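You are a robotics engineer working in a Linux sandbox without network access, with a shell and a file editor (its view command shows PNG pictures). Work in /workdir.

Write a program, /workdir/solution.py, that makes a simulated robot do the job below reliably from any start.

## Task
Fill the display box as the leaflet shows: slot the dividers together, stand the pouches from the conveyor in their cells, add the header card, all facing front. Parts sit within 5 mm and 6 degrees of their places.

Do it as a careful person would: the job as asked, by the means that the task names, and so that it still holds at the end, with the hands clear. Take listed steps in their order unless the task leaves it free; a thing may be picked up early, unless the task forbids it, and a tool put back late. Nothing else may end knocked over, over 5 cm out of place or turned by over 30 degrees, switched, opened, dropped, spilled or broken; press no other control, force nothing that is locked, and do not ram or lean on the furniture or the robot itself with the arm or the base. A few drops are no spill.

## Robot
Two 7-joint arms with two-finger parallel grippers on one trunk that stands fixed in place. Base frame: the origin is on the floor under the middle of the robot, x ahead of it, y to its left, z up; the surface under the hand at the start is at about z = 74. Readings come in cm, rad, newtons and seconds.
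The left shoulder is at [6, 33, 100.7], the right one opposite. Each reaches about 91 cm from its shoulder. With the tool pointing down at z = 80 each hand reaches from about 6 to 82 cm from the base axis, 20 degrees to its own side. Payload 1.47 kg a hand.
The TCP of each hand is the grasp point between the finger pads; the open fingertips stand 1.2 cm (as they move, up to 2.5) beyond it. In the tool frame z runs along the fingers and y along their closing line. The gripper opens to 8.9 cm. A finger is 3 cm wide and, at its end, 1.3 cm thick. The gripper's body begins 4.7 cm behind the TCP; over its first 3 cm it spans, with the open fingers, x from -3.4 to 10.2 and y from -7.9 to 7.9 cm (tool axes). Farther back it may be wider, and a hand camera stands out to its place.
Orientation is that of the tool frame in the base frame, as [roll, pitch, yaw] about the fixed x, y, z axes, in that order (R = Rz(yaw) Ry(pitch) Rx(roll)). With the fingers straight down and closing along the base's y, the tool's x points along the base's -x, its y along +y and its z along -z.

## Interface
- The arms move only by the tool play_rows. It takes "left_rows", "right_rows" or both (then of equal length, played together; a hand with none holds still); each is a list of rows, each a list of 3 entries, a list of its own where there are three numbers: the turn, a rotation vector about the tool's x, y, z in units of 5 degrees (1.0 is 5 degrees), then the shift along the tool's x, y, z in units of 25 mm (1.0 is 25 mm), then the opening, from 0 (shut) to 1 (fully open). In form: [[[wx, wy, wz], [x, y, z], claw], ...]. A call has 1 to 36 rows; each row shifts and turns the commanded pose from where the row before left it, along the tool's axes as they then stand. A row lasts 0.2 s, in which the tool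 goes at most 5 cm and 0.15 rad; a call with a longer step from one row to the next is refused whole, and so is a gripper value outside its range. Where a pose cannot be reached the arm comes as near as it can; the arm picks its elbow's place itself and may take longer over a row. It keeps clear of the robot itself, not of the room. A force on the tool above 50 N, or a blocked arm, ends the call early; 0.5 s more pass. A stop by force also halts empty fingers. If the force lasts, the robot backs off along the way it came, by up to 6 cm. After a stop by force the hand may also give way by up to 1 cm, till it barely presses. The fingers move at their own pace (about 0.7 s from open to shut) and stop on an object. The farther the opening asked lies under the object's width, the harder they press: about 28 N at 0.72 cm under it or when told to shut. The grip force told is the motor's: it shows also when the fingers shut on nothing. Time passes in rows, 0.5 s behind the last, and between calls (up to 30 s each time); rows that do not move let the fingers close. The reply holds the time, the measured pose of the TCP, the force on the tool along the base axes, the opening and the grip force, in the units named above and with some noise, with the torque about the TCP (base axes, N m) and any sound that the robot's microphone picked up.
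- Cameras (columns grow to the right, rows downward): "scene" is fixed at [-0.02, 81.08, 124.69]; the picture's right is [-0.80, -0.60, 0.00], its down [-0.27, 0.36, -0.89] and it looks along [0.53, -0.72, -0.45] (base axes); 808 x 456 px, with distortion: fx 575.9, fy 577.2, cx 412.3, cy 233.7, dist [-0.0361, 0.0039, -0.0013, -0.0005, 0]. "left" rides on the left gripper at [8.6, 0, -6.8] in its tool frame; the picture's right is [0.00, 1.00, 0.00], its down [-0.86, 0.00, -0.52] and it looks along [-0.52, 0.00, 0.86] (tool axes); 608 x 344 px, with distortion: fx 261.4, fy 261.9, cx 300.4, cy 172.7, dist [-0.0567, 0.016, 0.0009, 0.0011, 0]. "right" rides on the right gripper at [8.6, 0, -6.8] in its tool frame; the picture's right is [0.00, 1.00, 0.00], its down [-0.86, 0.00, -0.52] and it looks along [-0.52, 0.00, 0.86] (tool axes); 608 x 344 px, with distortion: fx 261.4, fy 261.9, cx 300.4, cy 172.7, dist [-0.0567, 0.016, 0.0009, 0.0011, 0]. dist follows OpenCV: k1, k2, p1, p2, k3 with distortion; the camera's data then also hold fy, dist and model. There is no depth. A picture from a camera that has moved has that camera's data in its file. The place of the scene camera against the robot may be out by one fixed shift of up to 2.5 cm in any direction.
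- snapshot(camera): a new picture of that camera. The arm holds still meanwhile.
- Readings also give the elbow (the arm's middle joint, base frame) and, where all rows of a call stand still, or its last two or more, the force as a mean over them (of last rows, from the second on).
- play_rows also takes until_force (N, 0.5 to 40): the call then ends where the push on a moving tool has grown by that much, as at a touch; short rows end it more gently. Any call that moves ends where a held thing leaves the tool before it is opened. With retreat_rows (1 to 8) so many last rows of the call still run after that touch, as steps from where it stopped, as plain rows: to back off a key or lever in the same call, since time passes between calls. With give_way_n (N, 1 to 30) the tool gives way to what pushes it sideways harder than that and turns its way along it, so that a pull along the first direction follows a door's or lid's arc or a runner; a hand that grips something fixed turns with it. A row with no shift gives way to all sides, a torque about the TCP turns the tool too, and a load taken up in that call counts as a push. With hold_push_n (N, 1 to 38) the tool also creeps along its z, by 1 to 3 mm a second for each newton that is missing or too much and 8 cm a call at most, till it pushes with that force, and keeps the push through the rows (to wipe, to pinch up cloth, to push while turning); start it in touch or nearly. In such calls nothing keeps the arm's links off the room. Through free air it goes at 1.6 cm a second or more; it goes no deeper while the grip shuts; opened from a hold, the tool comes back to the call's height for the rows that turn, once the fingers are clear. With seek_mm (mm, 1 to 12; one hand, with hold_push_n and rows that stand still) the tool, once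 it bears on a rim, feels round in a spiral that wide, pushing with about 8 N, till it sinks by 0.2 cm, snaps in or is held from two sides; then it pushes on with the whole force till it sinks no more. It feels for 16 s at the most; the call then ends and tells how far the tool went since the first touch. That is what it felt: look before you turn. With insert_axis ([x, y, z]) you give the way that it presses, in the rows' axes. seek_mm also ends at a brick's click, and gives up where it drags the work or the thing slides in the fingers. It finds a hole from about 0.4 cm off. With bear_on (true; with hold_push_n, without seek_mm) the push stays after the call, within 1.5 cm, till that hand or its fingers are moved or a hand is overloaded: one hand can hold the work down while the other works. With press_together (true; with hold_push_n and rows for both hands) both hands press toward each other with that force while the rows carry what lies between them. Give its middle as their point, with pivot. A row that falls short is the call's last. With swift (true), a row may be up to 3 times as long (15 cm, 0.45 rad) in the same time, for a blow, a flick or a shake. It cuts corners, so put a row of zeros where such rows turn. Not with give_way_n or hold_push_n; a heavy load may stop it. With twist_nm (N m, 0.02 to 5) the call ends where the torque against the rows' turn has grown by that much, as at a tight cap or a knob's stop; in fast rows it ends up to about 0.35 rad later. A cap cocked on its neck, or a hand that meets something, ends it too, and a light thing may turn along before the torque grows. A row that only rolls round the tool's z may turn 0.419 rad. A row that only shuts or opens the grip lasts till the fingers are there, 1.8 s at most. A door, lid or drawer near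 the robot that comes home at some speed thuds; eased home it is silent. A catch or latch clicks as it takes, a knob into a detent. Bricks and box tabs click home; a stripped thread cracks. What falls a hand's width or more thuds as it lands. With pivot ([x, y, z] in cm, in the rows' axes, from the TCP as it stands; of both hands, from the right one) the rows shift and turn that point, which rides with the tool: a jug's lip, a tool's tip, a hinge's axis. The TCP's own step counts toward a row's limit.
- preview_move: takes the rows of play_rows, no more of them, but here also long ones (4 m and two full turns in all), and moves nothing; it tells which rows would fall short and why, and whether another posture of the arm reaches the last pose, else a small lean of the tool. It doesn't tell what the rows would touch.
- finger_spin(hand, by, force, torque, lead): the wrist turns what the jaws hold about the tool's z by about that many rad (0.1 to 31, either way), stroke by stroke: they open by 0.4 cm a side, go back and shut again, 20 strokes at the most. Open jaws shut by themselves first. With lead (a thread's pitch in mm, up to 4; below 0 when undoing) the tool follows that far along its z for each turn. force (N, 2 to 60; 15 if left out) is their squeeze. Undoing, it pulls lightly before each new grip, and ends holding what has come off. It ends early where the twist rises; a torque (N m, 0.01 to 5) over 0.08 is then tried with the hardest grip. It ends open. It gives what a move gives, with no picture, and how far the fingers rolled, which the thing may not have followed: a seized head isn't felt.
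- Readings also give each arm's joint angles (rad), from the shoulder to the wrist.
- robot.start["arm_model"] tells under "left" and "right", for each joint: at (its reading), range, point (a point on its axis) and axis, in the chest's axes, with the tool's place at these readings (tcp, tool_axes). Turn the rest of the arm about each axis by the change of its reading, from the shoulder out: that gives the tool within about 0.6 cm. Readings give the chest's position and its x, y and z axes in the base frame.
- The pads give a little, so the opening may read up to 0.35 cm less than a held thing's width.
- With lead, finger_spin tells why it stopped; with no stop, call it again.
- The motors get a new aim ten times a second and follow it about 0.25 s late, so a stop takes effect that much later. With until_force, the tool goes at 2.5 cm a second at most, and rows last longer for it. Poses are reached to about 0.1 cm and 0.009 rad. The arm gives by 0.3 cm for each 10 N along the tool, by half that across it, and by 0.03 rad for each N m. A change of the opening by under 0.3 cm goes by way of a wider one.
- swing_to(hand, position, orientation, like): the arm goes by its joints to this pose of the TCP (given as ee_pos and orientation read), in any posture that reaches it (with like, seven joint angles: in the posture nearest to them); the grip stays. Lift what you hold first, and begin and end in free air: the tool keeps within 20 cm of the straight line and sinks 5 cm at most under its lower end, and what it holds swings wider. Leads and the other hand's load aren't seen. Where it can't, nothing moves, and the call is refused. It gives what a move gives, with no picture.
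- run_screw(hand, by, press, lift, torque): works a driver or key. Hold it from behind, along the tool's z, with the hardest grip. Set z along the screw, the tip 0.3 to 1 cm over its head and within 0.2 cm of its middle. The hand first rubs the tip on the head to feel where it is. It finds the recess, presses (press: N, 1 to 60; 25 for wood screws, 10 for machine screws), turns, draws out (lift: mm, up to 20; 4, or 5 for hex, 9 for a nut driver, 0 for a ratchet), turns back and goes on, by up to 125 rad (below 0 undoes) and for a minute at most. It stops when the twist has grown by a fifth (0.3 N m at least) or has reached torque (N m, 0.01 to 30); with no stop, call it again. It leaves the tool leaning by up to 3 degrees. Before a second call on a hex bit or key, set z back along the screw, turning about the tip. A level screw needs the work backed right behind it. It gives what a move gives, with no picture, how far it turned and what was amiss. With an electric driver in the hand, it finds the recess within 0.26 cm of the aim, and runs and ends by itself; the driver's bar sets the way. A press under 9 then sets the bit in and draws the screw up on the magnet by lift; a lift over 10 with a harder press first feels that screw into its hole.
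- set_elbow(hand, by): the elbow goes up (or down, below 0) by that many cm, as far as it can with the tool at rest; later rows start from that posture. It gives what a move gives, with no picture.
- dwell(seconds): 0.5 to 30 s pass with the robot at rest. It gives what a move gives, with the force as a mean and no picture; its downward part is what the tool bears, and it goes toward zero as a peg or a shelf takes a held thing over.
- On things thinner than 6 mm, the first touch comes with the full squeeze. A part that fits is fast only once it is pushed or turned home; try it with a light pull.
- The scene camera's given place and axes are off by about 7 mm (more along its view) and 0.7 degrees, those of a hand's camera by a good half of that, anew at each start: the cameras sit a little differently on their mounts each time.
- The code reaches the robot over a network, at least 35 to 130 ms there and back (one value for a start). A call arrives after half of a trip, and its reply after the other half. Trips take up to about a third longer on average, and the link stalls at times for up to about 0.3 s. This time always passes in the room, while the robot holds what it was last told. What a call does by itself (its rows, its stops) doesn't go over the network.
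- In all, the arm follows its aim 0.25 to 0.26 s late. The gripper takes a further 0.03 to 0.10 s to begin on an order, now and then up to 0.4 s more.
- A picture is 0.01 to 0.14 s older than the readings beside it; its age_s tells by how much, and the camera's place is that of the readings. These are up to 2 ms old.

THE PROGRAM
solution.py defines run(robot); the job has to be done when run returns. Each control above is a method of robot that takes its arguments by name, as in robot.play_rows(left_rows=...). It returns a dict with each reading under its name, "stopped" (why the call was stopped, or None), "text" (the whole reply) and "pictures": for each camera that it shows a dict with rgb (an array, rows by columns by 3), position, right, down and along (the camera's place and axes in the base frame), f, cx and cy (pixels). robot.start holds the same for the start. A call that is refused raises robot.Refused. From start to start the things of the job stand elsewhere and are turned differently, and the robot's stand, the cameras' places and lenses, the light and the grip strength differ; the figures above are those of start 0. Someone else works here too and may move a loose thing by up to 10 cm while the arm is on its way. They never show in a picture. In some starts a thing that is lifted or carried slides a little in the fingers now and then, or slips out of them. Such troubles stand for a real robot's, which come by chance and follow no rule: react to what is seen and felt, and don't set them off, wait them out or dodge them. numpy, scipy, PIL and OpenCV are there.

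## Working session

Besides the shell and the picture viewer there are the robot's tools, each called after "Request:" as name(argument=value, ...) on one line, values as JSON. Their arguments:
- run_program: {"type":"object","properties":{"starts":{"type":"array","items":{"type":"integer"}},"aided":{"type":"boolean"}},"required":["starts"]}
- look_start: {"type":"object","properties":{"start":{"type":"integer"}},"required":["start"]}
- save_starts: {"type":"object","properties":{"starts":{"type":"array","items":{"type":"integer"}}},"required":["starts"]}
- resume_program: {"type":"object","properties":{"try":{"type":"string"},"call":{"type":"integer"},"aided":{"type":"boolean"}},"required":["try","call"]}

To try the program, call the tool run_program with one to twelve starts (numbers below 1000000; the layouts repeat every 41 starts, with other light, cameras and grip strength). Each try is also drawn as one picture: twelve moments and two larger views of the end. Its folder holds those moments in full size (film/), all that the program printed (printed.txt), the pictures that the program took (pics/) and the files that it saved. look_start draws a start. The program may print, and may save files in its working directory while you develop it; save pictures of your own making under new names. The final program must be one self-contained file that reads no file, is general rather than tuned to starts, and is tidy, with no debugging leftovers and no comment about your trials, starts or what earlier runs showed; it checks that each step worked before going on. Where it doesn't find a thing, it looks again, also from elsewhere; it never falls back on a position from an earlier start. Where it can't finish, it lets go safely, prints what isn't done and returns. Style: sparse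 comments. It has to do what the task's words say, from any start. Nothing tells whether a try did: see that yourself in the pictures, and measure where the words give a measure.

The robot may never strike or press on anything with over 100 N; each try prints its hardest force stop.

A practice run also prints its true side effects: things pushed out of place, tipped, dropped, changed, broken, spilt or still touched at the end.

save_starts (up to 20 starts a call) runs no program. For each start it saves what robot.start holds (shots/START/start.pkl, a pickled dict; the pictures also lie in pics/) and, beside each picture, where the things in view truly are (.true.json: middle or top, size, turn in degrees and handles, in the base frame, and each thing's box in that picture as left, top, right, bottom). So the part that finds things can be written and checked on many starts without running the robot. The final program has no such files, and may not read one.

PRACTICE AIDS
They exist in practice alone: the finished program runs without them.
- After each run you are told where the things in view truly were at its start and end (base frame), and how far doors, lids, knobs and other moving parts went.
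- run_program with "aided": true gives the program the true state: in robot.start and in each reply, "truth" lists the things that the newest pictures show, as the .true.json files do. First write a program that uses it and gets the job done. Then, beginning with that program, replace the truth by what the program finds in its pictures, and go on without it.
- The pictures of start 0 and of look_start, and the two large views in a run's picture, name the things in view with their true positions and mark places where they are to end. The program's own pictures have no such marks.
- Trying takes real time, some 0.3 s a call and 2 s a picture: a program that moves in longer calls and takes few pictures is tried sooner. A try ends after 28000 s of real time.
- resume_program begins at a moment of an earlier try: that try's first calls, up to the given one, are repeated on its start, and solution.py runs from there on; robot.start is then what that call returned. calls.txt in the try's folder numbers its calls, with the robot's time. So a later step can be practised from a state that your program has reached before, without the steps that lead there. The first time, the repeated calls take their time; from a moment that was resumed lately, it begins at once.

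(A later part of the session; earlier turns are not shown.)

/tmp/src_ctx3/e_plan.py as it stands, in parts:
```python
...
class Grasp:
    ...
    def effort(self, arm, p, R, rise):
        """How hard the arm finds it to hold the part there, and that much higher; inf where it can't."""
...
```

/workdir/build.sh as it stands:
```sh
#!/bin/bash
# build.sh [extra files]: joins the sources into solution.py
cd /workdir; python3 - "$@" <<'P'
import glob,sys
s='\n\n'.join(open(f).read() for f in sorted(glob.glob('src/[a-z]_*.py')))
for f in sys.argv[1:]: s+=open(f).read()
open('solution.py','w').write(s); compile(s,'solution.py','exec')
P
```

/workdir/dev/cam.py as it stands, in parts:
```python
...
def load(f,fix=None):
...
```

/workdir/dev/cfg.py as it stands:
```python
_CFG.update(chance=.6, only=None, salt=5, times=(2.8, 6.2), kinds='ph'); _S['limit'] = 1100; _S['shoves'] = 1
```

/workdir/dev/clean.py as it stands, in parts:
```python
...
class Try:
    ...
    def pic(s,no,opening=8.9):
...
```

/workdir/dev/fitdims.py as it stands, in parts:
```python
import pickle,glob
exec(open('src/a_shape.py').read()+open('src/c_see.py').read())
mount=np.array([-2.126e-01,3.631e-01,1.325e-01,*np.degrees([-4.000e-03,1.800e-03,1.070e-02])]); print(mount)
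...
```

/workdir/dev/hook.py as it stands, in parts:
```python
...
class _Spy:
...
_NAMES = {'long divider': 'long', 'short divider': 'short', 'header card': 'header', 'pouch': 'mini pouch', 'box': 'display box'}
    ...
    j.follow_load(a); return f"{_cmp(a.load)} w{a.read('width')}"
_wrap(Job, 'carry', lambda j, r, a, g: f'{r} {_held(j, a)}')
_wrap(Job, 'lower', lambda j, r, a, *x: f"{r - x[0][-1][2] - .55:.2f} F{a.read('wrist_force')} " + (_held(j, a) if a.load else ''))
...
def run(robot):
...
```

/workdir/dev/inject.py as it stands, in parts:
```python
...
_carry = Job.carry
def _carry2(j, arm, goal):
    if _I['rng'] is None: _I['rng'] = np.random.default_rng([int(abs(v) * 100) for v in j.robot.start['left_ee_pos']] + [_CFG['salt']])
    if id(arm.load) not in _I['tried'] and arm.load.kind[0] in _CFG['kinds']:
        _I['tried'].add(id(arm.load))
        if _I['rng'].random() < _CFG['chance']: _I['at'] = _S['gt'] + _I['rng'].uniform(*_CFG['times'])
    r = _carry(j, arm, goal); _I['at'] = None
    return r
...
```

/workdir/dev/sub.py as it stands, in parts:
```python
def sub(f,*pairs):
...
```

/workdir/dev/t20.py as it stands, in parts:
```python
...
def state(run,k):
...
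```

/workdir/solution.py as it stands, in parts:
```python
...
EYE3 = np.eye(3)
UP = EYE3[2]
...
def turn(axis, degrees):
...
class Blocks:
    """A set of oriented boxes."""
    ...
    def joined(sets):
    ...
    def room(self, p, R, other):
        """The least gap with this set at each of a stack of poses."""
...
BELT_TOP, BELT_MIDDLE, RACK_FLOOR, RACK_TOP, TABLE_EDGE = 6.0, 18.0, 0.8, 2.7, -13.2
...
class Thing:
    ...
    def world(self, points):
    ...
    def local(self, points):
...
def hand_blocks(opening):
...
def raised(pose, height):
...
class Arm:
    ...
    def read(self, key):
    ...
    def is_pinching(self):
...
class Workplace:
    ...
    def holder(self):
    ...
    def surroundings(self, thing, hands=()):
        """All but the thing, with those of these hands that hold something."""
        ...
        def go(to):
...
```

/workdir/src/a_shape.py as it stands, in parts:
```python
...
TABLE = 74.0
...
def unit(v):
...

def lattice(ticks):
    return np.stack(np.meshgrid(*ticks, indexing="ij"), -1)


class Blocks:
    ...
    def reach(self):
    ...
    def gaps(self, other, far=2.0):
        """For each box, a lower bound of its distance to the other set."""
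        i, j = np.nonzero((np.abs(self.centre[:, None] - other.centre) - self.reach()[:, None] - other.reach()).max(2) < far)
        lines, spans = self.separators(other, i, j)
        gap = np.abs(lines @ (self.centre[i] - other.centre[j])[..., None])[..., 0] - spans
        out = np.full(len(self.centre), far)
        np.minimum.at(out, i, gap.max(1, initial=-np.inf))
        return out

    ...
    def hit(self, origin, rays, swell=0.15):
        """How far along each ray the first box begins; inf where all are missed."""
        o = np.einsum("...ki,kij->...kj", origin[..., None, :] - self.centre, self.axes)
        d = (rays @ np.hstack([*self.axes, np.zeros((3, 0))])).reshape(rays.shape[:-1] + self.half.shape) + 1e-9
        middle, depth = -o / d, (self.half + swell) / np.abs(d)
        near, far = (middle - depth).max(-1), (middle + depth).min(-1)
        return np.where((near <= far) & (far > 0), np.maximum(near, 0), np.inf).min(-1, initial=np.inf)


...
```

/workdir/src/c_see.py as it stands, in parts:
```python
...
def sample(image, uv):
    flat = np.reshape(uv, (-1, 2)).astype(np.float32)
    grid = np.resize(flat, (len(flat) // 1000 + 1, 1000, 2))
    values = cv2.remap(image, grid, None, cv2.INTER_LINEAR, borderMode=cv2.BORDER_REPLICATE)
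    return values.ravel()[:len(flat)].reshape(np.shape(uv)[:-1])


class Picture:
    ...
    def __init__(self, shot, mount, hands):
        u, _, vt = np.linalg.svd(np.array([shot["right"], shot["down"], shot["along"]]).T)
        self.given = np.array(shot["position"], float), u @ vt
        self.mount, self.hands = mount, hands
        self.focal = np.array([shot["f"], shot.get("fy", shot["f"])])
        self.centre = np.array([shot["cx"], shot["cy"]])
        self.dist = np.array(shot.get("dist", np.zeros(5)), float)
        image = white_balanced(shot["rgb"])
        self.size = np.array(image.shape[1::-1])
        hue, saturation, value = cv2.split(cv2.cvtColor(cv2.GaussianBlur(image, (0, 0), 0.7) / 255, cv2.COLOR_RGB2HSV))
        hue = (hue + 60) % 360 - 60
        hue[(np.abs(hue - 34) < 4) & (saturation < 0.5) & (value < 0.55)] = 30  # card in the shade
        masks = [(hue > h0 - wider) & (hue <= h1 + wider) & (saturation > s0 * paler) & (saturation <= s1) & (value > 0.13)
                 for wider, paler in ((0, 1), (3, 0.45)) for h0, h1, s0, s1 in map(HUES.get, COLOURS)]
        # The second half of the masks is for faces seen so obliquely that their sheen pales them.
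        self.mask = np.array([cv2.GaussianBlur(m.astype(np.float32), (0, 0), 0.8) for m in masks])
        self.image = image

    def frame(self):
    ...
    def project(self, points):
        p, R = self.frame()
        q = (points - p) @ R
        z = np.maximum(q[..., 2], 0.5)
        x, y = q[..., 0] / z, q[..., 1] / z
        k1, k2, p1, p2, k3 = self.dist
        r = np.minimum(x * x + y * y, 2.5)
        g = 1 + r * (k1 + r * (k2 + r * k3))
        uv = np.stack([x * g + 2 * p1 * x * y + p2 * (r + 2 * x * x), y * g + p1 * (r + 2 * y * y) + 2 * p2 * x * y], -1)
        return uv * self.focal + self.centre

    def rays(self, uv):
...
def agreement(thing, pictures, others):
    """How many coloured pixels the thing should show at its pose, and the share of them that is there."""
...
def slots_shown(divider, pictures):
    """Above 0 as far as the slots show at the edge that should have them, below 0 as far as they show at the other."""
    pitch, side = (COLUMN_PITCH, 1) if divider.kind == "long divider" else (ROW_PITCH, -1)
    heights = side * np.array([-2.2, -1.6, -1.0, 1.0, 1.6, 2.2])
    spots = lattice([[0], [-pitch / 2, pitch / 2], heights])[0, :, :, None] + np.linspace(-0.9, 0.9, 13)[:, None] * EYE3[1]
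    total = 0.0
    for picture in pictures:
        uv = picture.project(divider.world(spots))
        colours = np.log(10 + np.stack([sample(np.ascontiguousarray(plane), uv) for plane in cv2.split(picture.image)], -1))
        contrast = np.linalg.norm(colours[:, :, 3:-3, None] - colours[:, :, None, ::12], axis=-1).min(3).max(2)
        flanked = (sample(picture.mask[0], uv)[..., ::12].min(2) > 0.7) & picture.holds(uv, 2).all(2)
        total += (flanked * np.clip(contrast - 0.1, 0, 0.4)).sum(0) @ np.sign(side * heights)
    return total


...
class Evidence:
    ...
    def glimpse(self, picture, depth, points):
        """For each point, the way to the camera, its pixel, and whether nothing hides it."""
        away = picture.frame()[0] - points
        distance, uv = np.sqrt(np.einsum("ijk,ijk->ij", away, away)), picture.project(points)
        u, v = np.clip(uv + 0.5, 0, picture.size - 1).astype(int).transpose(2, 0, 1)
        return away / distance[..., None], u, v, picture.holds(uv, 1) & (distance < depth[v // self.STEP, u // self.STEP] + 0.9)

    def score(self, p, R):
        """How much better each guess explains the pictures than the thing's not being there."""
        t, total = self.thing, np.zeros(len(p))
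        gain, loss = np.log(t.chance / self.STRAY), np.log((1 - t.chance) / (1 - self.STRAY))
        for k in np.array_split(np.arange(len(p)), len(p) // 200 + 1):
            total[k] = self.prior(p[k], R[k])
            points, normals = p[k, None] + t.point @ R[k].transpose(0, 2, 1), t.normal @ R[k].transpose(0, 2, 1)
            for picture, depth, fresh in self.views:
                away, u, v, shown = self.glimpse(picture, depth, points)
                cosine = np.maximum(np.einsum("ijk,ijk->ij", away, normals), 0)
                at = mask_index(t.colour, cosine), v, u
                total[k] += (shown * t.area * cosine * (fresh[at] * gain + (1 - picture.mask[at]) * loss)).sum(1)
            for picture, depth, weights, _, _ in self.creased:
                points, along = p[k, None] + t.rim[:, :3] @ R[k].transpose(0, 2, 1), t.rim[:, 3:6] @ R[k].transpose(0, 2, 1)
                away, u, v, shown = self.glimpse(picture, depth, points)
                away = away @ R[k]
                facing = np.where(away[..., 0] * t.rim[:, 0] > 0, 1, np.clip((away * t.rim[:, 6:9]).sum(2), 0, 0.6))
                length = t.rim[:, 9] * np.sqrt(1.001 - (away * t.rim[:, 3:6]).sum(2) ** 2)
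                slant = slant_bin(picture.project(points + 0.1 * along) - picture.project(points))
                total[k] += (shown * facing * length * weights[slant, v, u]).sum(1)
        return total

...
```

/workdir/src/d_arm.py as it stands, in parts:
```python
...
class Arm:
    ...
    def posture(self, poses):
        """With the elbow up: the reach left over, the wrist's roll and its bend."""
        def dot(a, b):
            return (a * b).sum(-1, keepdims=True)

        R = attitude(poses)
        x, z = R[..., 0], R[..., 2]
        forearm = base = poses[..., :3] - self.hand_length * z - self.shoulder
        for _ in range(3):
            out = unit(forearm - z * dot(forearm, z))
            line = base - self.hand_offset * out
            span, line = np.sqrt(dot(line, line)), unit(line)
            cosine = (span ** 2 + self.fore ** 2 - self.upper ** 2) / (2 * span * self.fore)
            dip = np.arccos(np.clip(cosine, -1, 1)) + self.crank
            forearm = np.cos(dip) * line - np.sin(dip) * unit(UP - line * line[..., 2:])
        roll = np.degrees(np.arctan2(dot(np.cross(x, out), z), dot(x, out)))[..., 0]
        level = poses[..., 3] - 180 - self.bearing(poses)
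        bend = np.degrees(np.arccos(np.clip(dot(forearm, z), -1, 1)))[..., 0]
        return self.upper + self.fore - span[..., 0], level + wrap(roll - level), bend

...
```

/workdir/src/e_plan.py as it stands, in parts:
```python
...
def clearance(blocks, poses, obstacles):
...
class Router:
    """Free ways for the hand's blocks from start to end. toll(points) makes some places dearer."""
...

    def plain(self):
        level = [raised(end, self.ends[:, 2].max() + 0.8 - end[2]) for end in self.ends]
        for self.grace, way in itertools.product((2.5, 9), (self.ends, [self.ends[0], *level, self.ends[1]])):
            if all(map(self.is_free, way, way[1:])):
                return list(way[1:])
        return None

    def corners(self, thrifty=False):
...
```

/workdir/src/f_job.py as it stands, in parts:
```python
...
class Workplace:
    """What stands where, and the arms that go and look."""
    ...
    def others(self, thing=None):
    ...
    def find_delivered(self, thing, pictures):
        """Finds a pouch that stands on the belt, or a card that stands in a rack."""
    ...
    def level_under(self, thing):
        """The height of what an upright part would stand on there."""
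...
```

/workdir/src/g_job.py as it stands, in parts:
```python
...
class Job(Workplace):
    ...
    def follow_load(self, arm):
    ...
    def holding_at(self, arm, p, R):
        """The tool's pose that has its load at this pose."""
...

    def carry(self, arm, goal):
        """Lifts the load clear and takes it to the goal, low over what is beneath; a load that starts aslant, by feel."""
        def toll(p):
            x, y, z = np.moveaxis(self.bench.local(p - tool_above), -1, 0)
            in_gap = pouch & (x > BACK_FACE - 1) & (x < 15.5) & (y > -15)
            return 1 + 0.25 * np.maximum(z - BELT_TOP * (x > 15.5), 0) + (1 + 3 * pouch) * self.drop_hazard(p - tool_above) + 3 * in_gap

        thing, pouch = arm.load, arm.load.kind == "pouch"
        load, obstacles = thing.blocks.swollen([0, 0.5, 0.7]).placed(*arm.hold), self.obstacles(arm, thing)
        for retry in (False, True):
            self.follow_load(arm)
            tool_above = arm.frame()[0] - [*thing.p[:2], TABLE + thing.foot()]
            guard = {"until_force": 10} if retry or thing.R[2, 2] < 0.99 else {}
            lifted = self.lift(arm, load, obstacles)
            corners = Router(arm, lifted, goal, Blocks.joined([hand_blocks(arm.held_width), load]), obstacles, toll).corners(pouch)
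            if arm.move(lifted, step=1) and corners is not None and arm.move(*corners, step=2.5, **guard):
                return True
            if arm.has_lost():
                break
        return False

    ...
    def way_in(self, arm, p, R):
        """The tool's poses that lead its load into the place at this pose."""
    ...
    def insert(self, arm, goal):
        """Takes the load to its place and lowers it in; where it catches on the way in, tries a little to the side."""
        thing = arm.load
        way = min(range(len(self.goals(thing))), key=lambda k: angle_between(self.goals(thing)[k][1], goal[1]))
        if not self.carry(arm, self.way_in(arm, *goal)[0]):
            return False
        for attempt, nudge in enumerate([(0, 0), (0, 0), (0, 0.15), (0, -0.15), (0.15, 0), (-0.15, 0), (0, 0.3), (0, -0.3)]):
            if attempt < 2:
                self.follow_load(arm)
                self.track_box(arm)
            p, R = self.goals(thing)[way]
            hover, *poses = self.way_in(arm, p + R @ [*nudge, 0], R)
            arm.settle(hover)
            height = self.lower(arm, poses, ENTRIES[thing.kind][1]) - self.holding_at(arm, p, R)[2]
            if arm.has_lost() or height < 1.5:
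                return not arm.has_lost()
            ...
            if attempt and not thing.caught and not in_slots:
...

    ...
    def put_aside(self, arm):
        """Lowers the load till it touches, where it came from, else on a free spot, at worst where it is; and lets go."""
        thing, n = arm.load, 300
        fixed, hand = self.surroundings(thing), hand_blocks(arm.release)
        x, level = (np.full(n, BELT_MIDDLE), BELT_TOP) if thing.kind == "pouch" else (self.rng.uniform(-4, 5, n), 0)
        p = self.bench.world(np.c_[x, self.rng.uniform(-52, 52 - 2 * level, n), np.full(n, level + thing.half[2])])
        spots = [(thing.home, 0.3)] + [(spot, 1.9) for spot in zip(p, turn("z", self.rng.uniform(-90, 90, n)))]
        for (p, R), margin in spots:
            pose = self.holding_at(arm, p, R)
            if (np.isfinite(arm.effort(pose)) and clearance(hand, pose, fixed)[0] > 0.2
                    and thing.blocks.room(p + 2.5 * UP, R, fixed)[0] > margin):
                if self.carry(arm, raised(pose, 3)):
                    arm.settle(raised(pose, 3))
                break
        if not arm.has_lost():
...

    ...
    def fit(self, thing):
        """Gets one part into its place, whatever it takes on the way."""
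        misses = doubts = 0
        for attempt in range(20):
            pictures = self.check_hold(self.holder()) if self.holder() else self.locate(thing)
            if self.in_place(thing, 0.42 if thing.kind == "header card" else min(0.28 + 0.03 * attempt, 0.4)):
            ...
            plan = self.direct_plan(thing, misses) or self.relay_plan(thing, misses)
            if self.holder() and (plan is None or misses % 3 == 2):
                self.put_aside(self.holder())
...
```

```bash
cd /workdir && cp -r src old/src_046 && python3 - <<'EOF'
exec(open('/workdir/dev/sub.py').read())
sub('src/e_plan.py',
('''    def plain(self):
        level = [raised(end, self.ends[:, 2].max() + 0.8 - end[2]) for end in self.ends]
        for self.grace, way in itertools.product((2.5, 9), (self.ends, [self.ends[0], *level, self.ends[1]])):
            if all(map(self.is_free, way, way[1:])):
                return list(way[1:])
        return None
''','''    def plain(self, via=None):
        """Straight or level. With via, level to that point, and turning only from there on."""
        start, end = self.ends
        up, over = (raised(pose, max(start[2], end[2]) + 0.8 - pose[2]) for pose in self.ends)
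        ways = [[end], [up, over, end]] if via is None else [[up, np.r_[via[:2], up[2:]], over, end]]
        for self.grace, way in itertools.product((2.5, 9), ways):
            if all(map(self.is_free, [start, *way], way)):
                return way
        return None
'''))
sub('src/g_job.py',
('''    def carry(self, arm, goal):''','''    def carry(self, arm, goal, via=None):'''),
('''            corners = Router(arm, lifted, goal, Blocks.joined([hand_blocks(arm.held_width), load]), obstacles, toll).corners(pouch)
''','''            router = Router(arm, lifted, goal, Blocks.joined([hand_blocks(arm.held_width), load]), obstacles, toll)
            corners = via is not None and not retry and router.plain(via) or router.corners(pouch)
'''),
('''        if not self.carry(arm, self.way_in(arm, *goal)[0]):
            return False
''','''        # Lengthwise, a short divider bridges the narrow gap beside the box.
        bridging = thing.kind == "short divider" and self.box.local(thing.p)[1] < -20 and abs(thing.R[:, 1] @ self.box.R[:, 1]) > 0.9
        if not self.carry(arm, self.way_in(arm, *goal)[0], self.box.world(-11 * EYE3[1]) if bridging else None):
            return False
'''),
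('''        """Lowers the load till it touches, where it came from, else on a free spot, at worst where it is; and lets go."""
        thing, n = arm.load, 300
        fixed, hand = self.surroundings(thing), hand_blocks(arm.release)
        x, level = (np.full(n, BELT_MIDDLE), BELT_TOP) if thing.kind == "pouch" else (self.rng.uniform(-4, 5, n), 0)
        p = self.bench.world(np.c_[x, self.rng.uniform(-52, 52 - 2 * level, n), np.full(n, level + thing.half[2])])
        spots = [(thing.home, 0.3)] + [(spot, 1.9) for spot in zip(p, turn("z", self.rng.uniform(-90, 90, n)))]
        for (p, R), margin in spots:
            pose = self.holding_at(arm, p, R)
            if (np.isfinite(arm.effort(pose)) and clearance(hand, pose, fixed)[0] > 0.2
                    and thing.blocks.room(p + 2.5 * UP, R, fixed)[0] > margin):
''','''        """Lowers the load till it touches, where it came from, else on a free spot, at worst where it is; and lets go."""
        self.follow_load(arm)
        thing, spots = arm.load, [(*arm.load.home, 0.3)]
        fixed, hand, turns = self.surroundings(thing), hand_blocks(arm.release), turn("z", self.rng.uniform(-120, 120, 200))
        if thing.kind == "pouch":
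            spots += [(self.bench.world([BELT_MIDDLE, self.rng.uniform(-52, 40), BELT_TOP + thing.half[2]]), R, 1.9) for R in turns]
        for R in turns @ thing.R:
            spots.append((self.bench.world([0, arm.side * self.rng.uniform(46, 54) + 3, -(thing.hull @ R[2]).min()]), R, 1.9))
        for p, R, margin in spots:
            pose = self.holding_at(arm, p, R)
            if (np.isfinite(arm.effort(pose)) and clearance(hand, pose, fixed)[0] > (0.2 if arm.is_pinching() else -0.6)
                    and thing.blocks.room(p + 2.5 * UP, R, fixed)[0] > margin):
'''),
('''        misses = doubts = 0
        for attempt in range(20):
''','''        misses = doubts = holds = 0
        for attempt in range(24):
            holds = holds + 1 if self.holder() else 0
'''),
('''            if self.holder() and (plan is None or misses % 3 == 2):''','''            if self.holder() and (plan is None or holds > 4):'''))
sub('src/c_see.py',
('''    values = cv2.remap(image, grid,''','''    values = cv2.remap(image.astype(np.float32), grid,'''),
('''(0, 0), 0.8) for m in masks])''','''(0, 0), 0.8) for m in masks], np.float16)'''),
('''sample(np.ascontiguousarray(plane), uv)''','''sample(plane, uv)'''))
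EOF
grep -n "plain()" src/*.py; echo "_CFG.update(chance=1, only=[0,1,2,3], salt=11, times=(2.2, 7.5), kinds='s'); _S['limit'] = 700; _S['shoves'] = 1" > dev/cfg.py; ./build.sh dev/hook.py dev/inject.py dev/cfg.py; python3 -c "import ast;ast.parse(open('solution.py').read())"
```

```text
src/e_plan.py:78:        return self.winding() or self.plain() if thrifty else self.plain() or self.winding()
```

Request:
run_program(starts=[2200,2201,2202,2203,2204,2205,2206,2207], aided=true)

```text
start 2200: the program ran to its end; ended at 106 s after 44 calls; force stops 0; side effects: long strip is still touched; picture: runs/047_start2200/film.png
truly, at the start (base frame, cm): long divider strip middle [36.5, 30.5, 77.5], turned -90.0 degrees; short divider strip middle [39.0, -27.0, 77.6], turned -90.0 degrees; long divider strip middle [42.0, 30.5, 77.5], turned -90.0 degrees; short divider strip middle [45.0, -27.0, 77.6], turned -90.0 degrees; header card middle [47.9, 30.5, 83.8], turned -90.0 degrees; mini pouch middle [60.1, 39.6, 85.5], turned -96.0 degrees; mini pouch middle [61.4, 30.1, 85.5], turned -11.0 degrees; mini pouch middle [61.3, 17.9, 85.5], turned 38.0 degrees; mini pouch middle [59.4, 7.9, 85.5], turned -92.0 degrees; mini pouch middle [59.1, -2.7, 85.5], turned -86.0 degrees; mini pouch middle [60.6, -11.7, 85.5], turned -98.0 degrees; mini pouch middle [60.0, -21.5, 85.5], turned -90.0 degrees; mini pouch middle [60.1, -33.5, 85.5], turned -84.0 degrees; mini pouch middle [61.5, -47.1, 85.5], turned -139.0 degrees; display box middle [42.4, 0.0, 77.7], turned -90.0 degrees; display leaflet middle [82.4, -5.0, 96.3], turned -90.0 degrees
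truly, at the end (base frame, cm): long divider strip middle [36.4, 30.5, 77.6], turned -90.0 degrees; short divider strip middle [39.0, -27.0, 77.6], turned -90.0 degrees; long divider strip middle [42.0, 30.5, 77.5], turned -90.0 degrees; short divider strip middle [45.0, -27.0, 77.6], turned -90.0 degrees; header card middle [47.9, 30.5, 83.8], turned -90.0 degrees; mini pouch middle [60.1, 39.6, 85.5], turned -96.0 degrees; mini pouch middle [61.4, 30.1, 85.5], turned -11.0 degrees; mini pouch middle [61.3, 17.9, 85.5], turned 38.0 degrees; mini pouch middle [59.4, 7.9, 85.5], turned -92.0 degrees; mini pouch middle [60.0, -21.5, 85.5], turned -90.0 degrees; mini pouch middle [60.1, -33.5, 85.5], turned -84.0 degrees; mini pouch middle [61.5, -47.1, 85.5], turned -139.0 degrees; display box middle [42.4, 0.0, 77.7], turned -90.0 degrees

start 2201: the program ran to its end; ended at 156 s after 61 calls; force stops 0; side effects: long strip is still touched; picture: runs/047_start2201/film.png
truly, at the start (base frame, cm): long divider strip middle [46.5, 40.5, 77.5], turned -90.0 degrees; short divider strip middle [49.0, -17.0, 77.6], turned -90.0 degrees; long divider strip middle [52.0, 40.5, 77.5], turned -90.0 degrees; short divider strip middle [55.0, -17.0, 77.6], turned -90.0 degrees; header card middle [57.9, 40.5, 83.8], turned -90.0 degrees; mini pouch middle [69.5, 50.9, 85.5], turned 118.0 degrees; mini pouch middle [68.2, 38.5, 85.5], turned -121.0 degrees; mini pouch middle [69.6, 29.0, 85.5], turned -86.0 degrees; mini pouch middle [70.2, 19.6, 85.5], turned -88.0 degrees; mini pouch middle [70.6, 9.2, 85.5], turned -88.0 degrees; mini pouch middle [68.7, -0.1, 85.5], turned 12.0 degrees; mini pouch middle [69.5, -10.9, 85.5], turned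 -96.0 degrees; mini pouch middle [70.8, -25.3, 85.5], turned -57.0 degrees; mini pouch middle [68.6, -33.4, 85.5], turned -20.0 degrees; display box middle [52.4, 10.0, 77.7], turned -90.0 degrees
truly, at the end (base frame, cm): long divider strip middle [46.4, 40.5, 77.6], turned -90.0 degrees; short divider strip middle [49.0, -17.0, 77.6], turned -90.0 degrees; long divider strip middle [52.0, 40.5, 77.5], turned -90.0 degrees; short divider strip middle [55.0, -17.0, 77.6], turned -90.0 degrees; header card middle [57.9, 40.5, 83.8], turned -90.0 degrees; mini pouch middle [69.5, 50.9, 85.5], turned 118.0 degrees; mini pouch middle [68.2, 38.5, 85.5], turned -121.0 degrees; mini pouch middle [69.6, 29.0, 85.5], turned -86.0 degrees; mini pouch middle [70.2, 19.6, 85.5], turned -88.0 degrees; mini pouch middle [70.6, 9.2, 85.5], turned -88.0 degrees; mini pouch middle [68.7, -0.1, 85.5], turned 12.0 degrees; mini pouch middle [69.5, -10.9, 85.5], turned -96.0 degrees; display box middle [52.4, 10.0, 77.7], turned -90.0 degrees; nut pouch middle [28.7, -92.5, 92.8], turned -87.0 degrees

start 2202: the program ran to its end; ended at 114 s after 45 calls; force stops 0; side effects: long strip is still touched; picture: runs/047_start2202/film.png
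truly, at the start (base frame, cm): long divider strip middle [41.5, 25.5, 77.5], turned -90.0 degrees; short divider strip middle [44.0, -32.0, 77.6], turned -90.0 degrees; long divider strip middle [47.0, 25.5, 77.5], turned -90.0 degrees; short divider strip middle [50.0, -32.0, 77.6], turned -90.0 degrees; header card middle [52.9, 25.5, 83.8], turned -90.0 degrees; mini pouch middle [65.4, 33.8, 85.5], turned -99.0 degrees; mini pouch middle [65.0, 23.5, 85.5], turned -91.0 degrees; mini pouch middle [64.3, 14.5, 85.5], turned -84.0 degrees; mini pouch middle [65.7, 3.0, 85.5], turned -91.0 degrees; mini pouch middle [65.9, -7.1, 85.5], turned 2.0 degrees; mini pouch middle [66.3, -14.6, 85.5], turned 105.0 degrees; mini pouch middle [64.7, -25.9, 85.5], turned -94.0 degrees; mini pouch middle [66.1, -38.4, 85.5], turned -62.0 degrees; mini pouch middle [65.8, -49.7, 85.5], turned -128.0 degrees; display box middle [47.4, -5.0, 77.7], turned -90.0 degrees
truly, at the end (base frame, cm): long divider strip middle [41.4, 25.5, 77.6], turned -90.0 degrees; short divider strip middle [44.0, -32.0, 77.6], turned -90.0 degrees; long divider strip middle [47.0, 25.5, 77.5], turned -90.0 degrees; short divider strip middle [50.0, -32.0, 77.6], turned -90.0 degrees; header card middle [52.9, 25.5, 83.8], turned -90.0 degrees; mini pouch middle [65.4, 33.8, 85.5], turned -99.0 degrees; mini pouch middle [65.0, 23.5, 85.5], turned -91.0 degrees; mini pouch middle [64.3, 14.5, 85.5], turned -84.0 degrees; mini pouch middle [65.7, 3.0, 85.5], turned -91.0 degrees; mini pouch middle [65.9, -7.1, 85.5], turned 2.0 degrees; mini pouch middle [66.3, -14.6, 85.5], turned 105.0 degrees; mini pouch middle [64.7, -25.9, 85.5], turned -94.0 degrees; mini pouch middle [66.1, -38.4,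 85.5], turned -62.0 degrees; mini pouch middle [65.8, -49.7, 85.5], turned -128.0 degrees; display box middle [47.4, -5.0, 77.7], turned -90.0 degrees

start 2203: the program ran to its end; ended at 113 s after 44 calls; force stops 0; side effects: long strip is still touched; picture: runs/047_start2203/film.png
truly, at the start (base frame, cm): long divider strip middle [46.5, 25.5, 77.5], turned -90.0 degrees; short divider strip middle [49.0, -32.0, 77.6], turned -90.0 degrees; long divider strip middle [52.0, 25.5, 77.5], turned -90.0 degrees; short divider strip middle [55.0, -32.0, 77.6], turned -90.0 degrees; header card middle [57.9, 25.5, 83.8], turned -90.0 degrees; mini pouch middle [70.3, 34.2, 85.5], turned -96.0 degrees; mini pouch middle [70.0, 23.0, 85.5], turned -94.0 degrees; mini pouch middle [70.0, 13.5, 85.5], turned -84.0 degrees; mini pouch middle [68.3, 3.4, 85.5], turned 86.0 degrees; mini pouch middle [70.3, -6.8, 85.5], turned -86.0 degrees; mini pouch middle [68.3, -17.5, 85.5], turned 53.0 degrees; mini pouch middle [69.1, -27.3, 85.5], turned -89.0 degrees; mini pouch middle [70.7, -36.3, 85.5], turned -85.0 degrees; mini pouch middle [70.0, -46.5, 85.5], turned -93.0 degrees; display box middle [52.4, -5.0, 77.7], turned -90.0 degrees
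truly, at the end (base frame, cm): long divider strip middle [46.4, 25.5, 77.6], turned -90.0 degrees; short divider strip middle [49.0, -32.0, 77.6], turned -90.0 degrees; long divider strip middle [52.0, 25.5, 77.5], turned -90.0 degrees; short divider strip middle [55.0, -32.0, 77.6], turned -90.0 degrees; header card middle [57.9, 25.5, 83.8], turned -90.0 degrees; mini pouch middle [70.3, 34.2, 85.5], turned -96.0 degrees; mini pouch middle [70.0, 23.0, 85.5], turned -94.0 degrees; mini pouch middle [70.0, 13.5, 85.5], turned -84.0 degrees; mini pouch middle [68.3, 3.4, 85.5], turned 86.0 degrees; mini pouch middle [70.3, -6.8, 85.5], turned -86.0 degrees; mini pouch middle [68.3, -17.5, 85.5], turned 53.0 degrees; mini pouch middle [69.1, -27.3, 85.5], turned -89.0 degrees; mini pouch middle [70.7, -36.3, 85.5], turned -85.0 degrees; mini pouch middle [70.0, -46.5, 85.5], turned -93.0 degrees; display box middle [52.4, -5.0, 77.7], turned -90.0 degrees

start 2204: the program ran to its end; ended at 110 s after 43 calls; force stops 0; side effects: long strip is still touched; picture: runs/047_start2204/film.png
truly, at the start (base frame, cm): long divider strip middle [41.5, 30.5, 77.5], turned -90.0 degrees; short divider strip middle [44.0, -27.0, 77.6], turned -90.0 degrees; long divider strip middle [47.0, 30.5, 77.5], turned -90.0 degrees; short divider strip middle [50.0, -27.0, 77.6], turned -90.0 degrees; header card middle [52.9, 30.5, 83.8], turned -90.0 degrees; mini pouch middle [66.7, 37.9, 85.5], turned -6.0 degrees; mini pouch middle [64.7, 29.9, 85.5], turned -101.0 degrees; mini pouch middle [65.1, 19.9, 85.5], turned -89.0 degrees; mini pouch middle [61.3, 7.8, 85.5], turned 121.0 degrees; mini pouch middle [65.0, -1.5, 85.5], turned -87.0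 degrees; mini pouch middle [64.7, -10.9, 85.5], turned -102.0 degrees; mini pouch middle [64.3, -20.2, 85.5], turned -97.0 degrees; mini pouch middle [65.0, -29.4, 85.5], turned -81.0 degrees; mini pouch middle [65.7, -44.1, 85.5], turned -131.0 degrees; display box middle [47.4, 0.0, 77.7], turned -90.0 degrees
truly, at the end (base frame, cm): long divider strip middle [41.5, 30.5, 77.6], turned -90.0 degrees; short divider strip middle [44.0, -27.0, 77.6], turned -90.0 degrees; long divider strip middle [47.0, 30.5, 77.5], turned -90.0 degrees; short divider strip middle [50.0, -27.0, 77.6], turned -90.0 degrees; header card middle [52.9, 30.5, 83.8], turned -90.0 degrees; mini pouch middle [66.7, 37.9, 85.5], turned -6.0 degrees; mini pouch middle [64.7, 29.9, 85.5], turned -101.0 degrees; mini pouch middle [65.1, 19.9, 85.5], turned -89.0 degrees; mini pouch middle [61.3, 7.8, 85.5], turned 121.0 degrees; mini pouch middle [65.0, -1.5, 85.5], turned -87.0 degrees; mini pouch middle [64.7, -10.9, 85.5], turned -102.0 degrees; mini pouch middle [64.3, -20.2, 85.5], turned -97.0 degrees; mini pouch middle [65.0, -29.4, 85.5], turned -81.0 degrees; mini pouch middle [65.7, -44.1, 85.5], turned -131.0 degrees; display box middle [47.4, 0.0, 77.7], turned -90.0 degrees

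start 2205: the program ran to its end; ended at 104 s after 43 calls; force stops 0; side effects: long strip is still touched; picture: runs/047_start2205/film.png
truly, at the start (base frame, cm): long divider strip middle [41.5, 40.5, 77.5], turned -90.0 degrees; short divider strip middle [44.0, -17.0, 77.6], turned -90.0 degrees; long divider strip middle [47.0, 40.5, 77.5], turned -90.0 degrees; short divider strip middle [50.0, -17.0, 77.6], turned -90.0 degrees; header card middle [52.9, 40.5, 83.8], turned -90.0 degrees; mini pouch middle [63.7, 51.7, 85.5], turned 64.0 degrees; mini pouch middle [64.4, 36.6, 85.5], turned -157.0 degrees; mini pouch middle [65.3, 27.8, 85.5], turned -82.0 degrees; mini pouch middle [65.9, 18.5, 85.5], turned -95.0 degrees; mini pouch middle [64.0, 8.8, 85.5], turned -87.0 degrees; mini pouch middle [64.6, 1.0, 85.5], turned 6.0 degrees; mini pouch middle [64.7, -13.1, 85.5], turned 20.0 degrees; mini pouch middle [65.6, -21.5, 85.5], turned -86.0 degrees; mini pouch middle [63.1, -30.7, 85.5], turned -90.0 degrees; display box middle [47.4, 10.0, 77.7], turned -90.0 degrees; display leaflet middle [87.4, 5.7, 96.3], turned -89.0 degrees
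truly, at the end (base frame, cm): long divider strip middle [41.5, 40.5, 77.6], turned -90.0 degrees; short divider strip middle [44.0, -17.0, 77.6], turned -90.0 degrees; long divider strip middle [47.0, 40.5, 77.5], turned -90.0 degrees; short divider strip middle [50.0, -17.0, 77.6], turned -90.0 degrees; header card middle [52.9, 40.5, 83.8], turned -90.0 degrees; mini pouch middle [63.7, 51.7, 85.5], turned 64.0 degrees; mini pouch middle [64.4, 36.6, 85.5], turned -157.0 degrees; mini pouch middle [65.3, 27.8, 85.5], turned -82.0 degrees; mini pouch middle [65.9, 18.5, 85.5], turned -95.0 degrees; mini pouch middle [64.6, 1.0, 85.5], turned 6.0 degrees; mini pouch middle [64.7, -13.1, 85.5], turned 20.0 degrees; mini pouch middle [65.6, -21.5, 85.5], turned -86.0 degrees; mini pouch middle [63.1, -30.7, 85.5], turned -90.0 degrees; display box middle [47.4, 10.0, 77.7], turned -90.0 degrees; nut pouch middle [23.8, -92.5, 92.8], turned -87.0 degrees

start 2206: the program ran to its end; ended at 110 s after 45 calls; force stops 0; side effects: long strip is still touched; picture: runs/047_start2206/film.png
truly, at the start (base frame, cm): long divider strip middle [36.5, 40.5, 77.5], turned -90.0 degrees; short divider strip middle [39.0, -17.0, 77.6], turned -90.0 degrees; long divider strip middle [42.0, 40.5, 77.5], turned -90.0 degrees; short divider strip middle [45.0, -17.0, 77.6], turned -90.0 degrees; header card middle [47.9, 40.5, 83.8], turned -90.0 degrees; mini pouch middle [60.1, 49.1, 85.5], turned -93.0 degrees; mini pouch middle [59.7, 39.0, 85.5], turned -100.0 degrees; mini pouch middle [60.6, 30.0, 85.5], turned -81.0 degrees; mini pouch middle [60.3, 20.1, 85.5], turned -100.0 degrees; mini pouch middle [59.7, 9.9, 85.5], turned -81.0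 degrees; mini pouch middle [60.0, -1.1, 85.5], turned -105.0 degrees; mini pouch middle [59.5, -10.5, 85.5], turned -87.0 degrees; mini pouch middle [59.2, -20.6, 85.5], turned -78.0 degrees; mini pouch middle [59.8, -31.7, 85.5], turned -88.0 degrees; display box middle [42.4, 10.0, 77.7], turned -90.0 degrees
truly, at the end (base frame, cm): long divider strip middle [36.5, 40.5, 77.6], turned -90.0 degrees; short divider strip middle [39.0, -17.0, 77.6], turned -90.0 degrees; long divider strip middle [42.0, 40.5, 77.5], turned -90.0 degrees; short divider strip middle [45.0, -17.0, 77.6], turned -90.0 degrees; header card middle [47.9, 40.5, 83.8], turned -90.0 degrees; mini pouch middle [60.1, 49.1, 85.5], turned -93.0 degrees; mini pouch middle [59.7, 39.0, 85.5], turned -100.0 degrees; mini pouch middle [60.6, 30.0, 85.5], turned -81.0 degrees; mini pouch middle [60.3, 20.1, 85.5], turned -100.0 degrees; mini pouch middle [59.2, -20.6, 85.5], turned -78.0 degrees; mini pouch middle [59.8, -31.7, 85.5], turned -88.0 degrees; display box middle [42.4, 10.0, 77.7], turned -90.0 degrees; nut pouch middle [18.8, -92.5, 92.8], turned -87.0 degrees

start 2207: the program ran to its end; ended at 123 s after 47 calls; force stops 0; side effects: long strip is still touched; picture: runs/047_start2207/film.png
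truly, at the start (base frame, cm): long divider strip middle [31.5, 30.5, 77.5], turned -90.0 degrees; short divider strip middle [34.0, -27.0, 77.6], turned -90.0 degrees; long divider strip middle [37.0, 30.5, 77.5], turned -90.0 degrees; short divider strip middle [40.0, -27.0, 77.6], turned -90.0 degrees; header card middle [42.9, 30.5, 83.8], turned -90.0 degrees; mini pouch middle [53.2, 42.4, 85.5], turned -96.0 degrees; mini pouch middle [54.3, 29.0, 85.5], turned -95.0 degrees; mini pouch middle [55.0, 18.5, 85.5], turned -84.0 degrees; mini pouch middle [55.0, 7.4, 85.5], turned -84.0 degrees; mini pouch middle [53.7, -2.0, 85.5], turned -100.0 degrees; mini pouch middle [55.1, -12.6, 85.5], turned -90.0 degrees; mini pouch middle [54.6, -22.2, 85.5], turned -84.0 degrees; mini pouch middle [55.0, -31.5, 85.5], turned -83.0 degrees; mini pouch middle [55.2, -51.1, 85.5], turned 114.0 degrees; display box middle [37.4, 0.0, 77.7], turned -90.0 degrees; display leaflet middle [77.4, -5.0, 96.3], turned -90.0 degrees
truly, at the end (base frame, cm): long divider strip middle [31.5, 30.5, 77.6], turned -90.0 degrees; short divider strip middle [34.0, -27.0, 77.6], turned -90.0 degrees; long divider strip middle [37.0, 30.5, 77.5], turned -90.0 degrees; short divider strip middle [40.0, -27.0, 77.6], turned -90.0 degrees; header card middle [42.9, 30.5, 83.8], turned -90.0 degrees; mini pouch middle [53.2, 42.4, 85.5], turned -96.0 degrees; mini pouch middle [54.3, 29.0, 85.5], turned -95.0 degrees; mini pouch middle [55.0, 18.5, 85.5], turned -84.0 degrees; mini pouch middle [55.0, 7.4, 85.5], turned -84.0 degrees; mini pouch middle [53.7, -2.0, 85.5], turned -100.0 degrees; mini pouch middle [55.1, -12.6, 85.5], turned -90.0 degrees; mini pouch middle [54.6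, -22.2, 85.5], turned -84.0 degrees; mini pouch middle [55.0, -31.5, 85.5], turned -83.0 degrees; mini pouch middle [55.2, -51.1, 85.5], turned 114.0 degrees; display box middle [37.4, 0.0, 77.7], turned -90.0 degrees
```

```bash
cd /workdir && grep -v '^ *$' runs/047_start2200/printed.txt | tail -12 | cut -c1-200
```

```text
    try: _fit(j, t); _log('FITTED', _cmp(t))
         ~~~~^^^^^^
  File "solution.py", line 1905, in fit
    elif not self.bring(thing, plan):
             ~~~~~~~~~~^^^^^^^^^^^^^
  File "solution.py", line 1829, in bring
    arrived = plan.put(arm, plan.goal)
  File "solution.py", line 1764, in insert
    if not self.carry(arm, self.way_in(arm, *goal)[0], self.box.world(-11 * EYE3[1]) if bridging else None):
           ~~~~~~~~~~^^^^^^^^^^^^^^^^^^^^^^^^^^^^^^^^^^^^^^^^^^^^^^^^^^^^^^^^^^^^^^^^^^^^^^^^^^^^^^^^^^^^^^
TypeError: _carry2() takes 3 positional arguments but 4 were given
 105.7 c44 p19 END cpu 120
```

```bash
cd /workdir && grep -v '^ *$' runs/047_start2200/printed.txt | head -24 | awk '{print $1,$2,$3,$4,$NF}' | tr '\n' ';'; nproc; cat dev/lib.py | head -20; grep -n "thread\|environ" src/*.py build.sh
```

```text
0.0 c0 p0 fit_box [0.2s];21.2 c11 p5 fit_box [0.6s];45.7 c28 p13 fit_box [1.5s];54.1 c34 p16 find_delivered [9.9s];54.1 c34 p16 find_delivered [10.3s];54.1 c34 p16 find_delivered [10.1s];54.1 c34 p16 find_delivered [10.6s];54.1 c34 p16 find_delivered [10.4s];54.1 c34 p16 find_delivered [6.5s];54.1 c34 p16 find_delivered [6.6s];54.1 c34 p16 find_delivered [6.6s];54.1 c34 p16 find_delivered [6.6s];54.1 c34 p16 find_delivered [5.9s];54.1 c34 p16 find_delivered [5.6s];54.1 c34 p16 find_delivered [5.9s];54.1 c34 p16 find_delivered [6.0s];54.1 c34 p16 find_delivered [5.7s];91.6 c38 p18 locate [1.9s];94.1 c39 p18 elbow 118.49];105.7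 c44 p19 take [1.0s];Traceback (most recent call last):;File "solution.py", line 2068, run;_run(_S['robot'])    _run(_S['robot']);~~~~^^^^^^^^^^^^^    ~~~~^^^^^^^^^^^^^;2
import os
os.environ['OMP_NUM_THREADS']='1'; os.environ['OPENBLAS_NUM_THREADS']='1'
import pickle,glob,json,time,sys
exec(''.join(open(f).read()+'\n\n' for f in sorted(glob.glob('/workdir/src/[a-z]_*.py'))))
np.set_printoptions(precision=2,suppress=True,linewidth=170)
def tool_of(shot):
    A=np.array([shot['right'],shot['down'],shot['along']]).T
    C=np.array([[0,1,0],[-.857,0,-.515],[-.515,0,.857]]).T
    R=A@C.T; return np.array(shot['position'])-R@[8.6,0,-6.8],R
def pic_of(shot,mount,opening=8.9):
    p=Picture(shot,mount,finger_blocks(opening).placed(*tool_of(shot))); p.rgb=shot['rgb']; return p
def load_pic(f,mount,opening=8.9): return pic_of(list(pickle.load(open(f,'rb'))['pictures'].values())[0],mount,opening)
def truth_at(s):
    th={}
    for c in ['scene','left','right']:
        for t in json.load(open(f'/workdir/shots/{s}/pics/000_{c}.true.json'))['things']: th[(t['name'],tuple(t['centre']))]=t
    return list(th.values())
def yaw_of(R): return np.degrees(np.arctan2(R[1,0],R[0,0]))
def draw(pic,things,others=(),scale=2):
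    im=cv2.resize(np.clip(pic.image[:,:,::-1],0,255).astype(np.uint8),None,fx=scale,fy=scale,interpolation=cv2.INTER_CUBIC)
```

```bash
cd /workdir && sed -i 's/def _carry2(j, arm, goal):/def _carry2(j, arm, goal, *via):/; s/r = _carry(j, arm, goal);/r = _carry(j, arm, goal, *via);/' dev/inject.py && sed -i "s/_wrap(Job, 'carry', lambda j, r, a, g: /_wrap(Job, 'carry', lambda j, r, a, g, *_: /" dev/hook.py && grep -n "carry" dev/stage.py dev/resume.py; cat > /tmp/prof.py <<'EOF'
exec(open('/workdir/dev/clean.py').read())
import cProfile,pstats
os.remove('/workdir/runs/042_start3010/state.pkl')
cProfile.run("T=Try('042_start3010')",'/tmp/pr'); pstats.Stats('/tmp/pr').sort_stats('tottime').print_stats(10)
EOF
python3 /tmp/prof.py | tail -18 | cut -c1-140
```

```text
dev/stage.py:14:_carry = Job.carry
dev/stage.py:15:def _carry2(j, arm, goal):
dev/stage.py:17:    if spec is None: return _carry(j, arm, goal)
dev/stage.py:23:    r = _carry(j, arm, raised(best[1], 2)) and arm.move(best[1], step=1); j.follow_load(arm); _log('STAGED', r, spec)
dev/stage.py:26:Job.carry = _carry2
         1740344 function calls (1739545 primitive calls) in 111.049 seconds

   Ordered by: internal time
   List reduced from 476 to 10 due to restriction <10>

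   ncalls  tottime  percall  cumtime  percall filename:lineno(function)
    12897   18.809    0.001   21.793    0.002 <string>:368(project)
    37857   16.112    0.000   16.112    0.000 {method 'reduce' of 'numpy.ufunc' objects}
      225   14.719    0.065   60.146    0.267 <string>:600(score)
     4350   12.713    0.003   35.869    0.008 <string>:593(glimpse)
     3390    7.803    0.002   21.148    0.006 <string>:125(hit)
       15    7.092    0.473   36.099    2.407 <string>:572(__init__)
       50    4.288    0.086    9.251    0.185 <string>:537(creases)
    11120    3.979    0.000    3.979    0.000 {built-in method numpy._core._multiarray_umath.c_einsum}
     1012    2.002    0.002    2.002    0.002 {GaussianBlur}
```

```bash
cd /workdir && sed -i 's/def _carry2(j, arm, goal):/def _carry2(j, arm, goal, *via):/; s/return _carry(j, arm, goal)$/return _carry(j, arm, goal, *via)/' dev/stage.py && python3 - <<'EOF'
exec(open('/workdir/dev/sub.py').read())
sub('src/a_shape.py',
('''        near, far = (middle - depth).max(-1), (middle + depth).min(-1)
''','''        near, far = largest(middle - depth), -largest(-middle - depth)
'''),
('''        i, j = np.nonzero((np.abs(self.centre[:, None] - other.centre) - self.reach()[:, None] - other.reach()).max(2) < far)
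''','''        i, j = np.nonzero(largest(np.abs(self.centre[:, None] - other.centre) - self.reach()[:, None] - other.reach()) < far)
'''),
('''def lattice(ticks):''','''def largest(v):
    return np.maximum(np.maximum(v[..., 0], v[..., 1]), v[..., 2])


def dot(a, b):
    return np.einsum("...i,...i->...", a, b)


def lattice(ticks):'''))
sub('src/d_arm.py',
('''        def dot(a, b):
            return (a * b).sum(-1, keepdims=True)

''',''),
('''z * dot(forearm, z))''','''z * dot(forearm, z)[..., None])'''),
('''np.sqrt(dot(line, line)), unit(line)''','''np.linalg.norm(line, axis=-1, keepdims=True), unit(line)'''),
('''dot(x, out)))[..., 0]''','''dot(x, out)))'''),
('''-1, 1)))[..., 0]
        return self.upper''','''-1, 1)))
        return self.upper'''))
sub('src/c_see.py',
('''        p, R = self.frame()
        q = (points - p) @ R
        z = np.maximum(q[..., 2], 0.5)
        x, y = q[..., 0] / z, q[..., 1] / z
        k1, k2, p1, p2, k3 = self.dist
        r = np.minimum(x * x + y * y, 2.5)
        g = 1 + r * (k1 + r * (k2 + r * k3))
        uv = np.stack([x * g + 2 * p1 * x * y + p2 * (r + 2 * x * x), y * g + p1 * (r + 2 * y * y) + 2 * p2 * x * y], -1)
        return uv * self.focal + self.centre
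''','''        p, R = self.frame()
        x, y, z = R.T.astype(points.dtype) @ points.reshape(-1, 3).T - (p @ R).astype(points.dtype)[:, None]
        x, y = np.array([x, y]) / np.maximum(z, 0.5)
        k1, k2, p1, p2, k3, fx, fy, cx, cy = np.r_[self.dist, self.focal, self.centre].tolist()
        r = np.minimum(x * x + y * y, 2.5)
        g = 1 + r * (k1 + r * (k2 + r * k3)) + 2 * (p1 * y + p2 * x)
        return np.stack([(x * g + p2 * r) * fx + cx, (y * g + p1 * r) * fy + cy], -1).reshape(points.shape[:-1] + (2,))
'''),
('''        away = picture.frame()[0] - points
        distance, uv = np.sqrt(np.einsum("ijk,ijk->ij", away, away)), picture.project(points)
        u, v = np.clip(uv + 0.5, 0, picture.size - 1).astype(int).transpose(2, 0, 1)
        return away / distance[..., None], u, v, picture.holds(uv, 1) & (distance < depth[v // self.STEP, u // self.STEP] + 0.9)
''','''        away = np.tile(picture.frame()[0].astype(points.dtype), (points.shape[1], 1)) - points
        distance, uv = np.sqrt(dot(away, away)), picture.project(points)
        inside = picture.holds(uv, 1)
        u, v = ((uv[..., k] * inside + 0.5).astype(int) for k in (0, 1))
        return away / distance[..., None], u, v, inside & (distance < depth[v // self.STEP, u // self.STEP] + 0.9)
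'''),
('''            points, normals = p[k, None] + t.point @ R[k].transpose(0, 2, 1), t.normal @ R[k].transpose(0, 2, 1)
''','''            points, normals = np.float32([p[k, None] + t.point @ R[k].transpose(0, 2, 1), t.normal @ R[k].transpose(0, 2, 1)])
'''),
('''np.einsum("ijk,ijk->ij", away, normals)''','''dot(away, normals)'''),
('''            for picture, depth, weights, _, _ in self.creased:
                points, along = p[k, None] + t.rim[:, :3] @ R[k].transpose(0, 2, 1), t.rim[:, 3:6] @ R[k].transpose(0, 2, 1)
''','''            for picture, depth, weights, _, _ in self.creased:
                points, along = np.float32([p[k, None] + t.rim[:, :3] @ R[k].transpose(0, 2, 1), t.rim[:, 3:6] @ R[k].transpose(0, 2, 1)])
'''),
('''np.clip((away * t.rim[:, 6:9]).sum(2), 0, 0.6))''','''np.clip(dot(away, t.rim[:, 6:9]), 0, 0.6))'''),
('''(away * t.rim[:, 3:6]).sum(2) ** 2)''','''dot(away, t.rim[:, 3:6]) ** 2)'''))
EOF
sed -n 23,58p src/a_shape.py; python3 /tmp/prof.py | tail -18 | cut -c1-140
```

```text
def turn(axis, degrees):
    return Rot.from_euler(axis, degrees, degrees=True).as_matrix()


def spun(vector):
    return Rot.from_rotvec(vector, degrees=True).as_matrix()


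def wrap(degrees):
    return (degrees + 180.0) % 360.0 - 180.0


def unit(v):
    return v / np.linalg.norm(v, axis=-1, keepdims=True)


def angle_between(Ra, Rb):
    return float(np.degrees(Rot.from_matrix(Ra.T @ Rb).magnitude()))


def tipped(R, line):
    """The attitude nearest to R that has its x along this line."""
    return Rot.align_vectors([np.sign(R[:, 0] @ line) * line], [R[:, 0]])[0].as_matrix() @ R


def largest(v):
    return np.maximum(np.maximum(v[..., 0], v[..., 1]), v[..., 2])


def dot(a, b):
    return np.einsum("...i,...i->...", a, b)


def lattice(ticks):
    return np.stack(np.meshgrid(*ticks, indexing="ij"), -1)

         2261901 function calls (2261102 primitive calls) in 89.445 seconds

   Ordered by: internal time
   List reduced from 480 to 10 due to restriction <10>

   ncalls  tottime  percall  cumtime  percall filename:lineno(function)
      225   15.054    0.067   42.652    0.190 <string>:607(score)
     3390    9.624    0.003   13.675    0.004 <string>:133(hit)
    12897    8.078    0.001   12.850    0.001 <string>:376(project)
       15    7.055    0.470   30.311    2.021 <string>:578(__init__)
     4350    6.358    0.001   20.687    0.005 <string>:599(glimpse)
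       50    4.906    0.098   10.231    0.205 <string>:543(creases)
    13240    4.157    0.000    4.157    0.000 {built-in method numpy._core._multiarray_umath.c_einsum}
    28951    2.992    0.000    2.992    0.000 {method 'reduce' of 'numpy.ufunc' objects}
     6786    2.873    0.000    2.873    0.000 <string>:48(largest)
     1012    2.132    0.002    2.132    0.002 {GaussianBlur}
```

```bash
cd /workdir && cat > /tmp/prof2.py <<'EOF'
exec(open('/workdir/dev/clean.py').read())
T=Try('042_start3010'); j=T.j; P=[T.pic(k) for k in T.no[3:13]]
for t in (j.cards[0],j.pouches[0]):
    t0=time.time(); a=os.times(); j.find_delivered(t,P); b=os.times(); print(t.name,'%.1f user %.1f sys %.1f'%(time.time()-t0,b[0]-a[0],b[1]-a[1]))
EOF
python3 /tmp/prof2.py; MALLOC_TOP_PAD_=100000000 MALLOC_MMAP_THRESHOLD_=100000000 python3 /tmp/prof2.py; uptime; ps aux --sort=-%cpu | head -3 | cut -c1-150
```

```text
long divider 8.5 user 7.7 sys 0.3
teal pouch 4.4 user 4.0 sys 0.0
long divider 4.6 user 4.5 sys 0.1
teal pouch 4.6 user 4.3 sys 0.0
 01:43:37 up  9:23,  0 users,  load average: 1.02, 2.13, 2.60
USER       PID %CPU %MEM    VSZ   RSS TTY      STAT START   TIME COMMAND
agent     8340 33.3  0.0   7696  3360 ?        S    01:43   0:00 cut -c1-150
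```

```bash
cd /workdir && cat > dev/quick.py <<'EOF'

# ---- practice only: skip the survey's search ----
_SEEN = []
_note = _Spy.note
def _note2(s, r):
    _note(s, r)
    for u in s.truth:
        if not any(v['name'] == u['name'] and np.linalg.norm(np.subtract(u['centre'], v['centre'])) < 2 for v in _SEEN): _SEEN.append(u)
_Spy.note = _note2
def _found(j, t, P):
    best = .45, None, None
    for u in _SEEN:
        if _NAMES[t.kind] in u['name'] and not any(np.linalg.norm(o.p - u['centre']) < 2 for o in j.others(t)):
            t.p, t.R = np.array(u['centre'], float), turn('z', u['yaw'] + 90)
            t.p[2] = TABLE + j.level_under(t) + t.half[2]
            s = agreement(t, P, j.others(t))[1] if t.kind == 'pouch' else 1
            if s > best[0]: best = s, t.p, t.R
    t.p, t.R = best[1], EYE3 if best[2] is None else best[2]
Workplace.find_delivered = _found
EOF
./build.sh dev/hook.py dev/quick.py dev/inject.py dev/cfg.py
```

```text
(no output)
```

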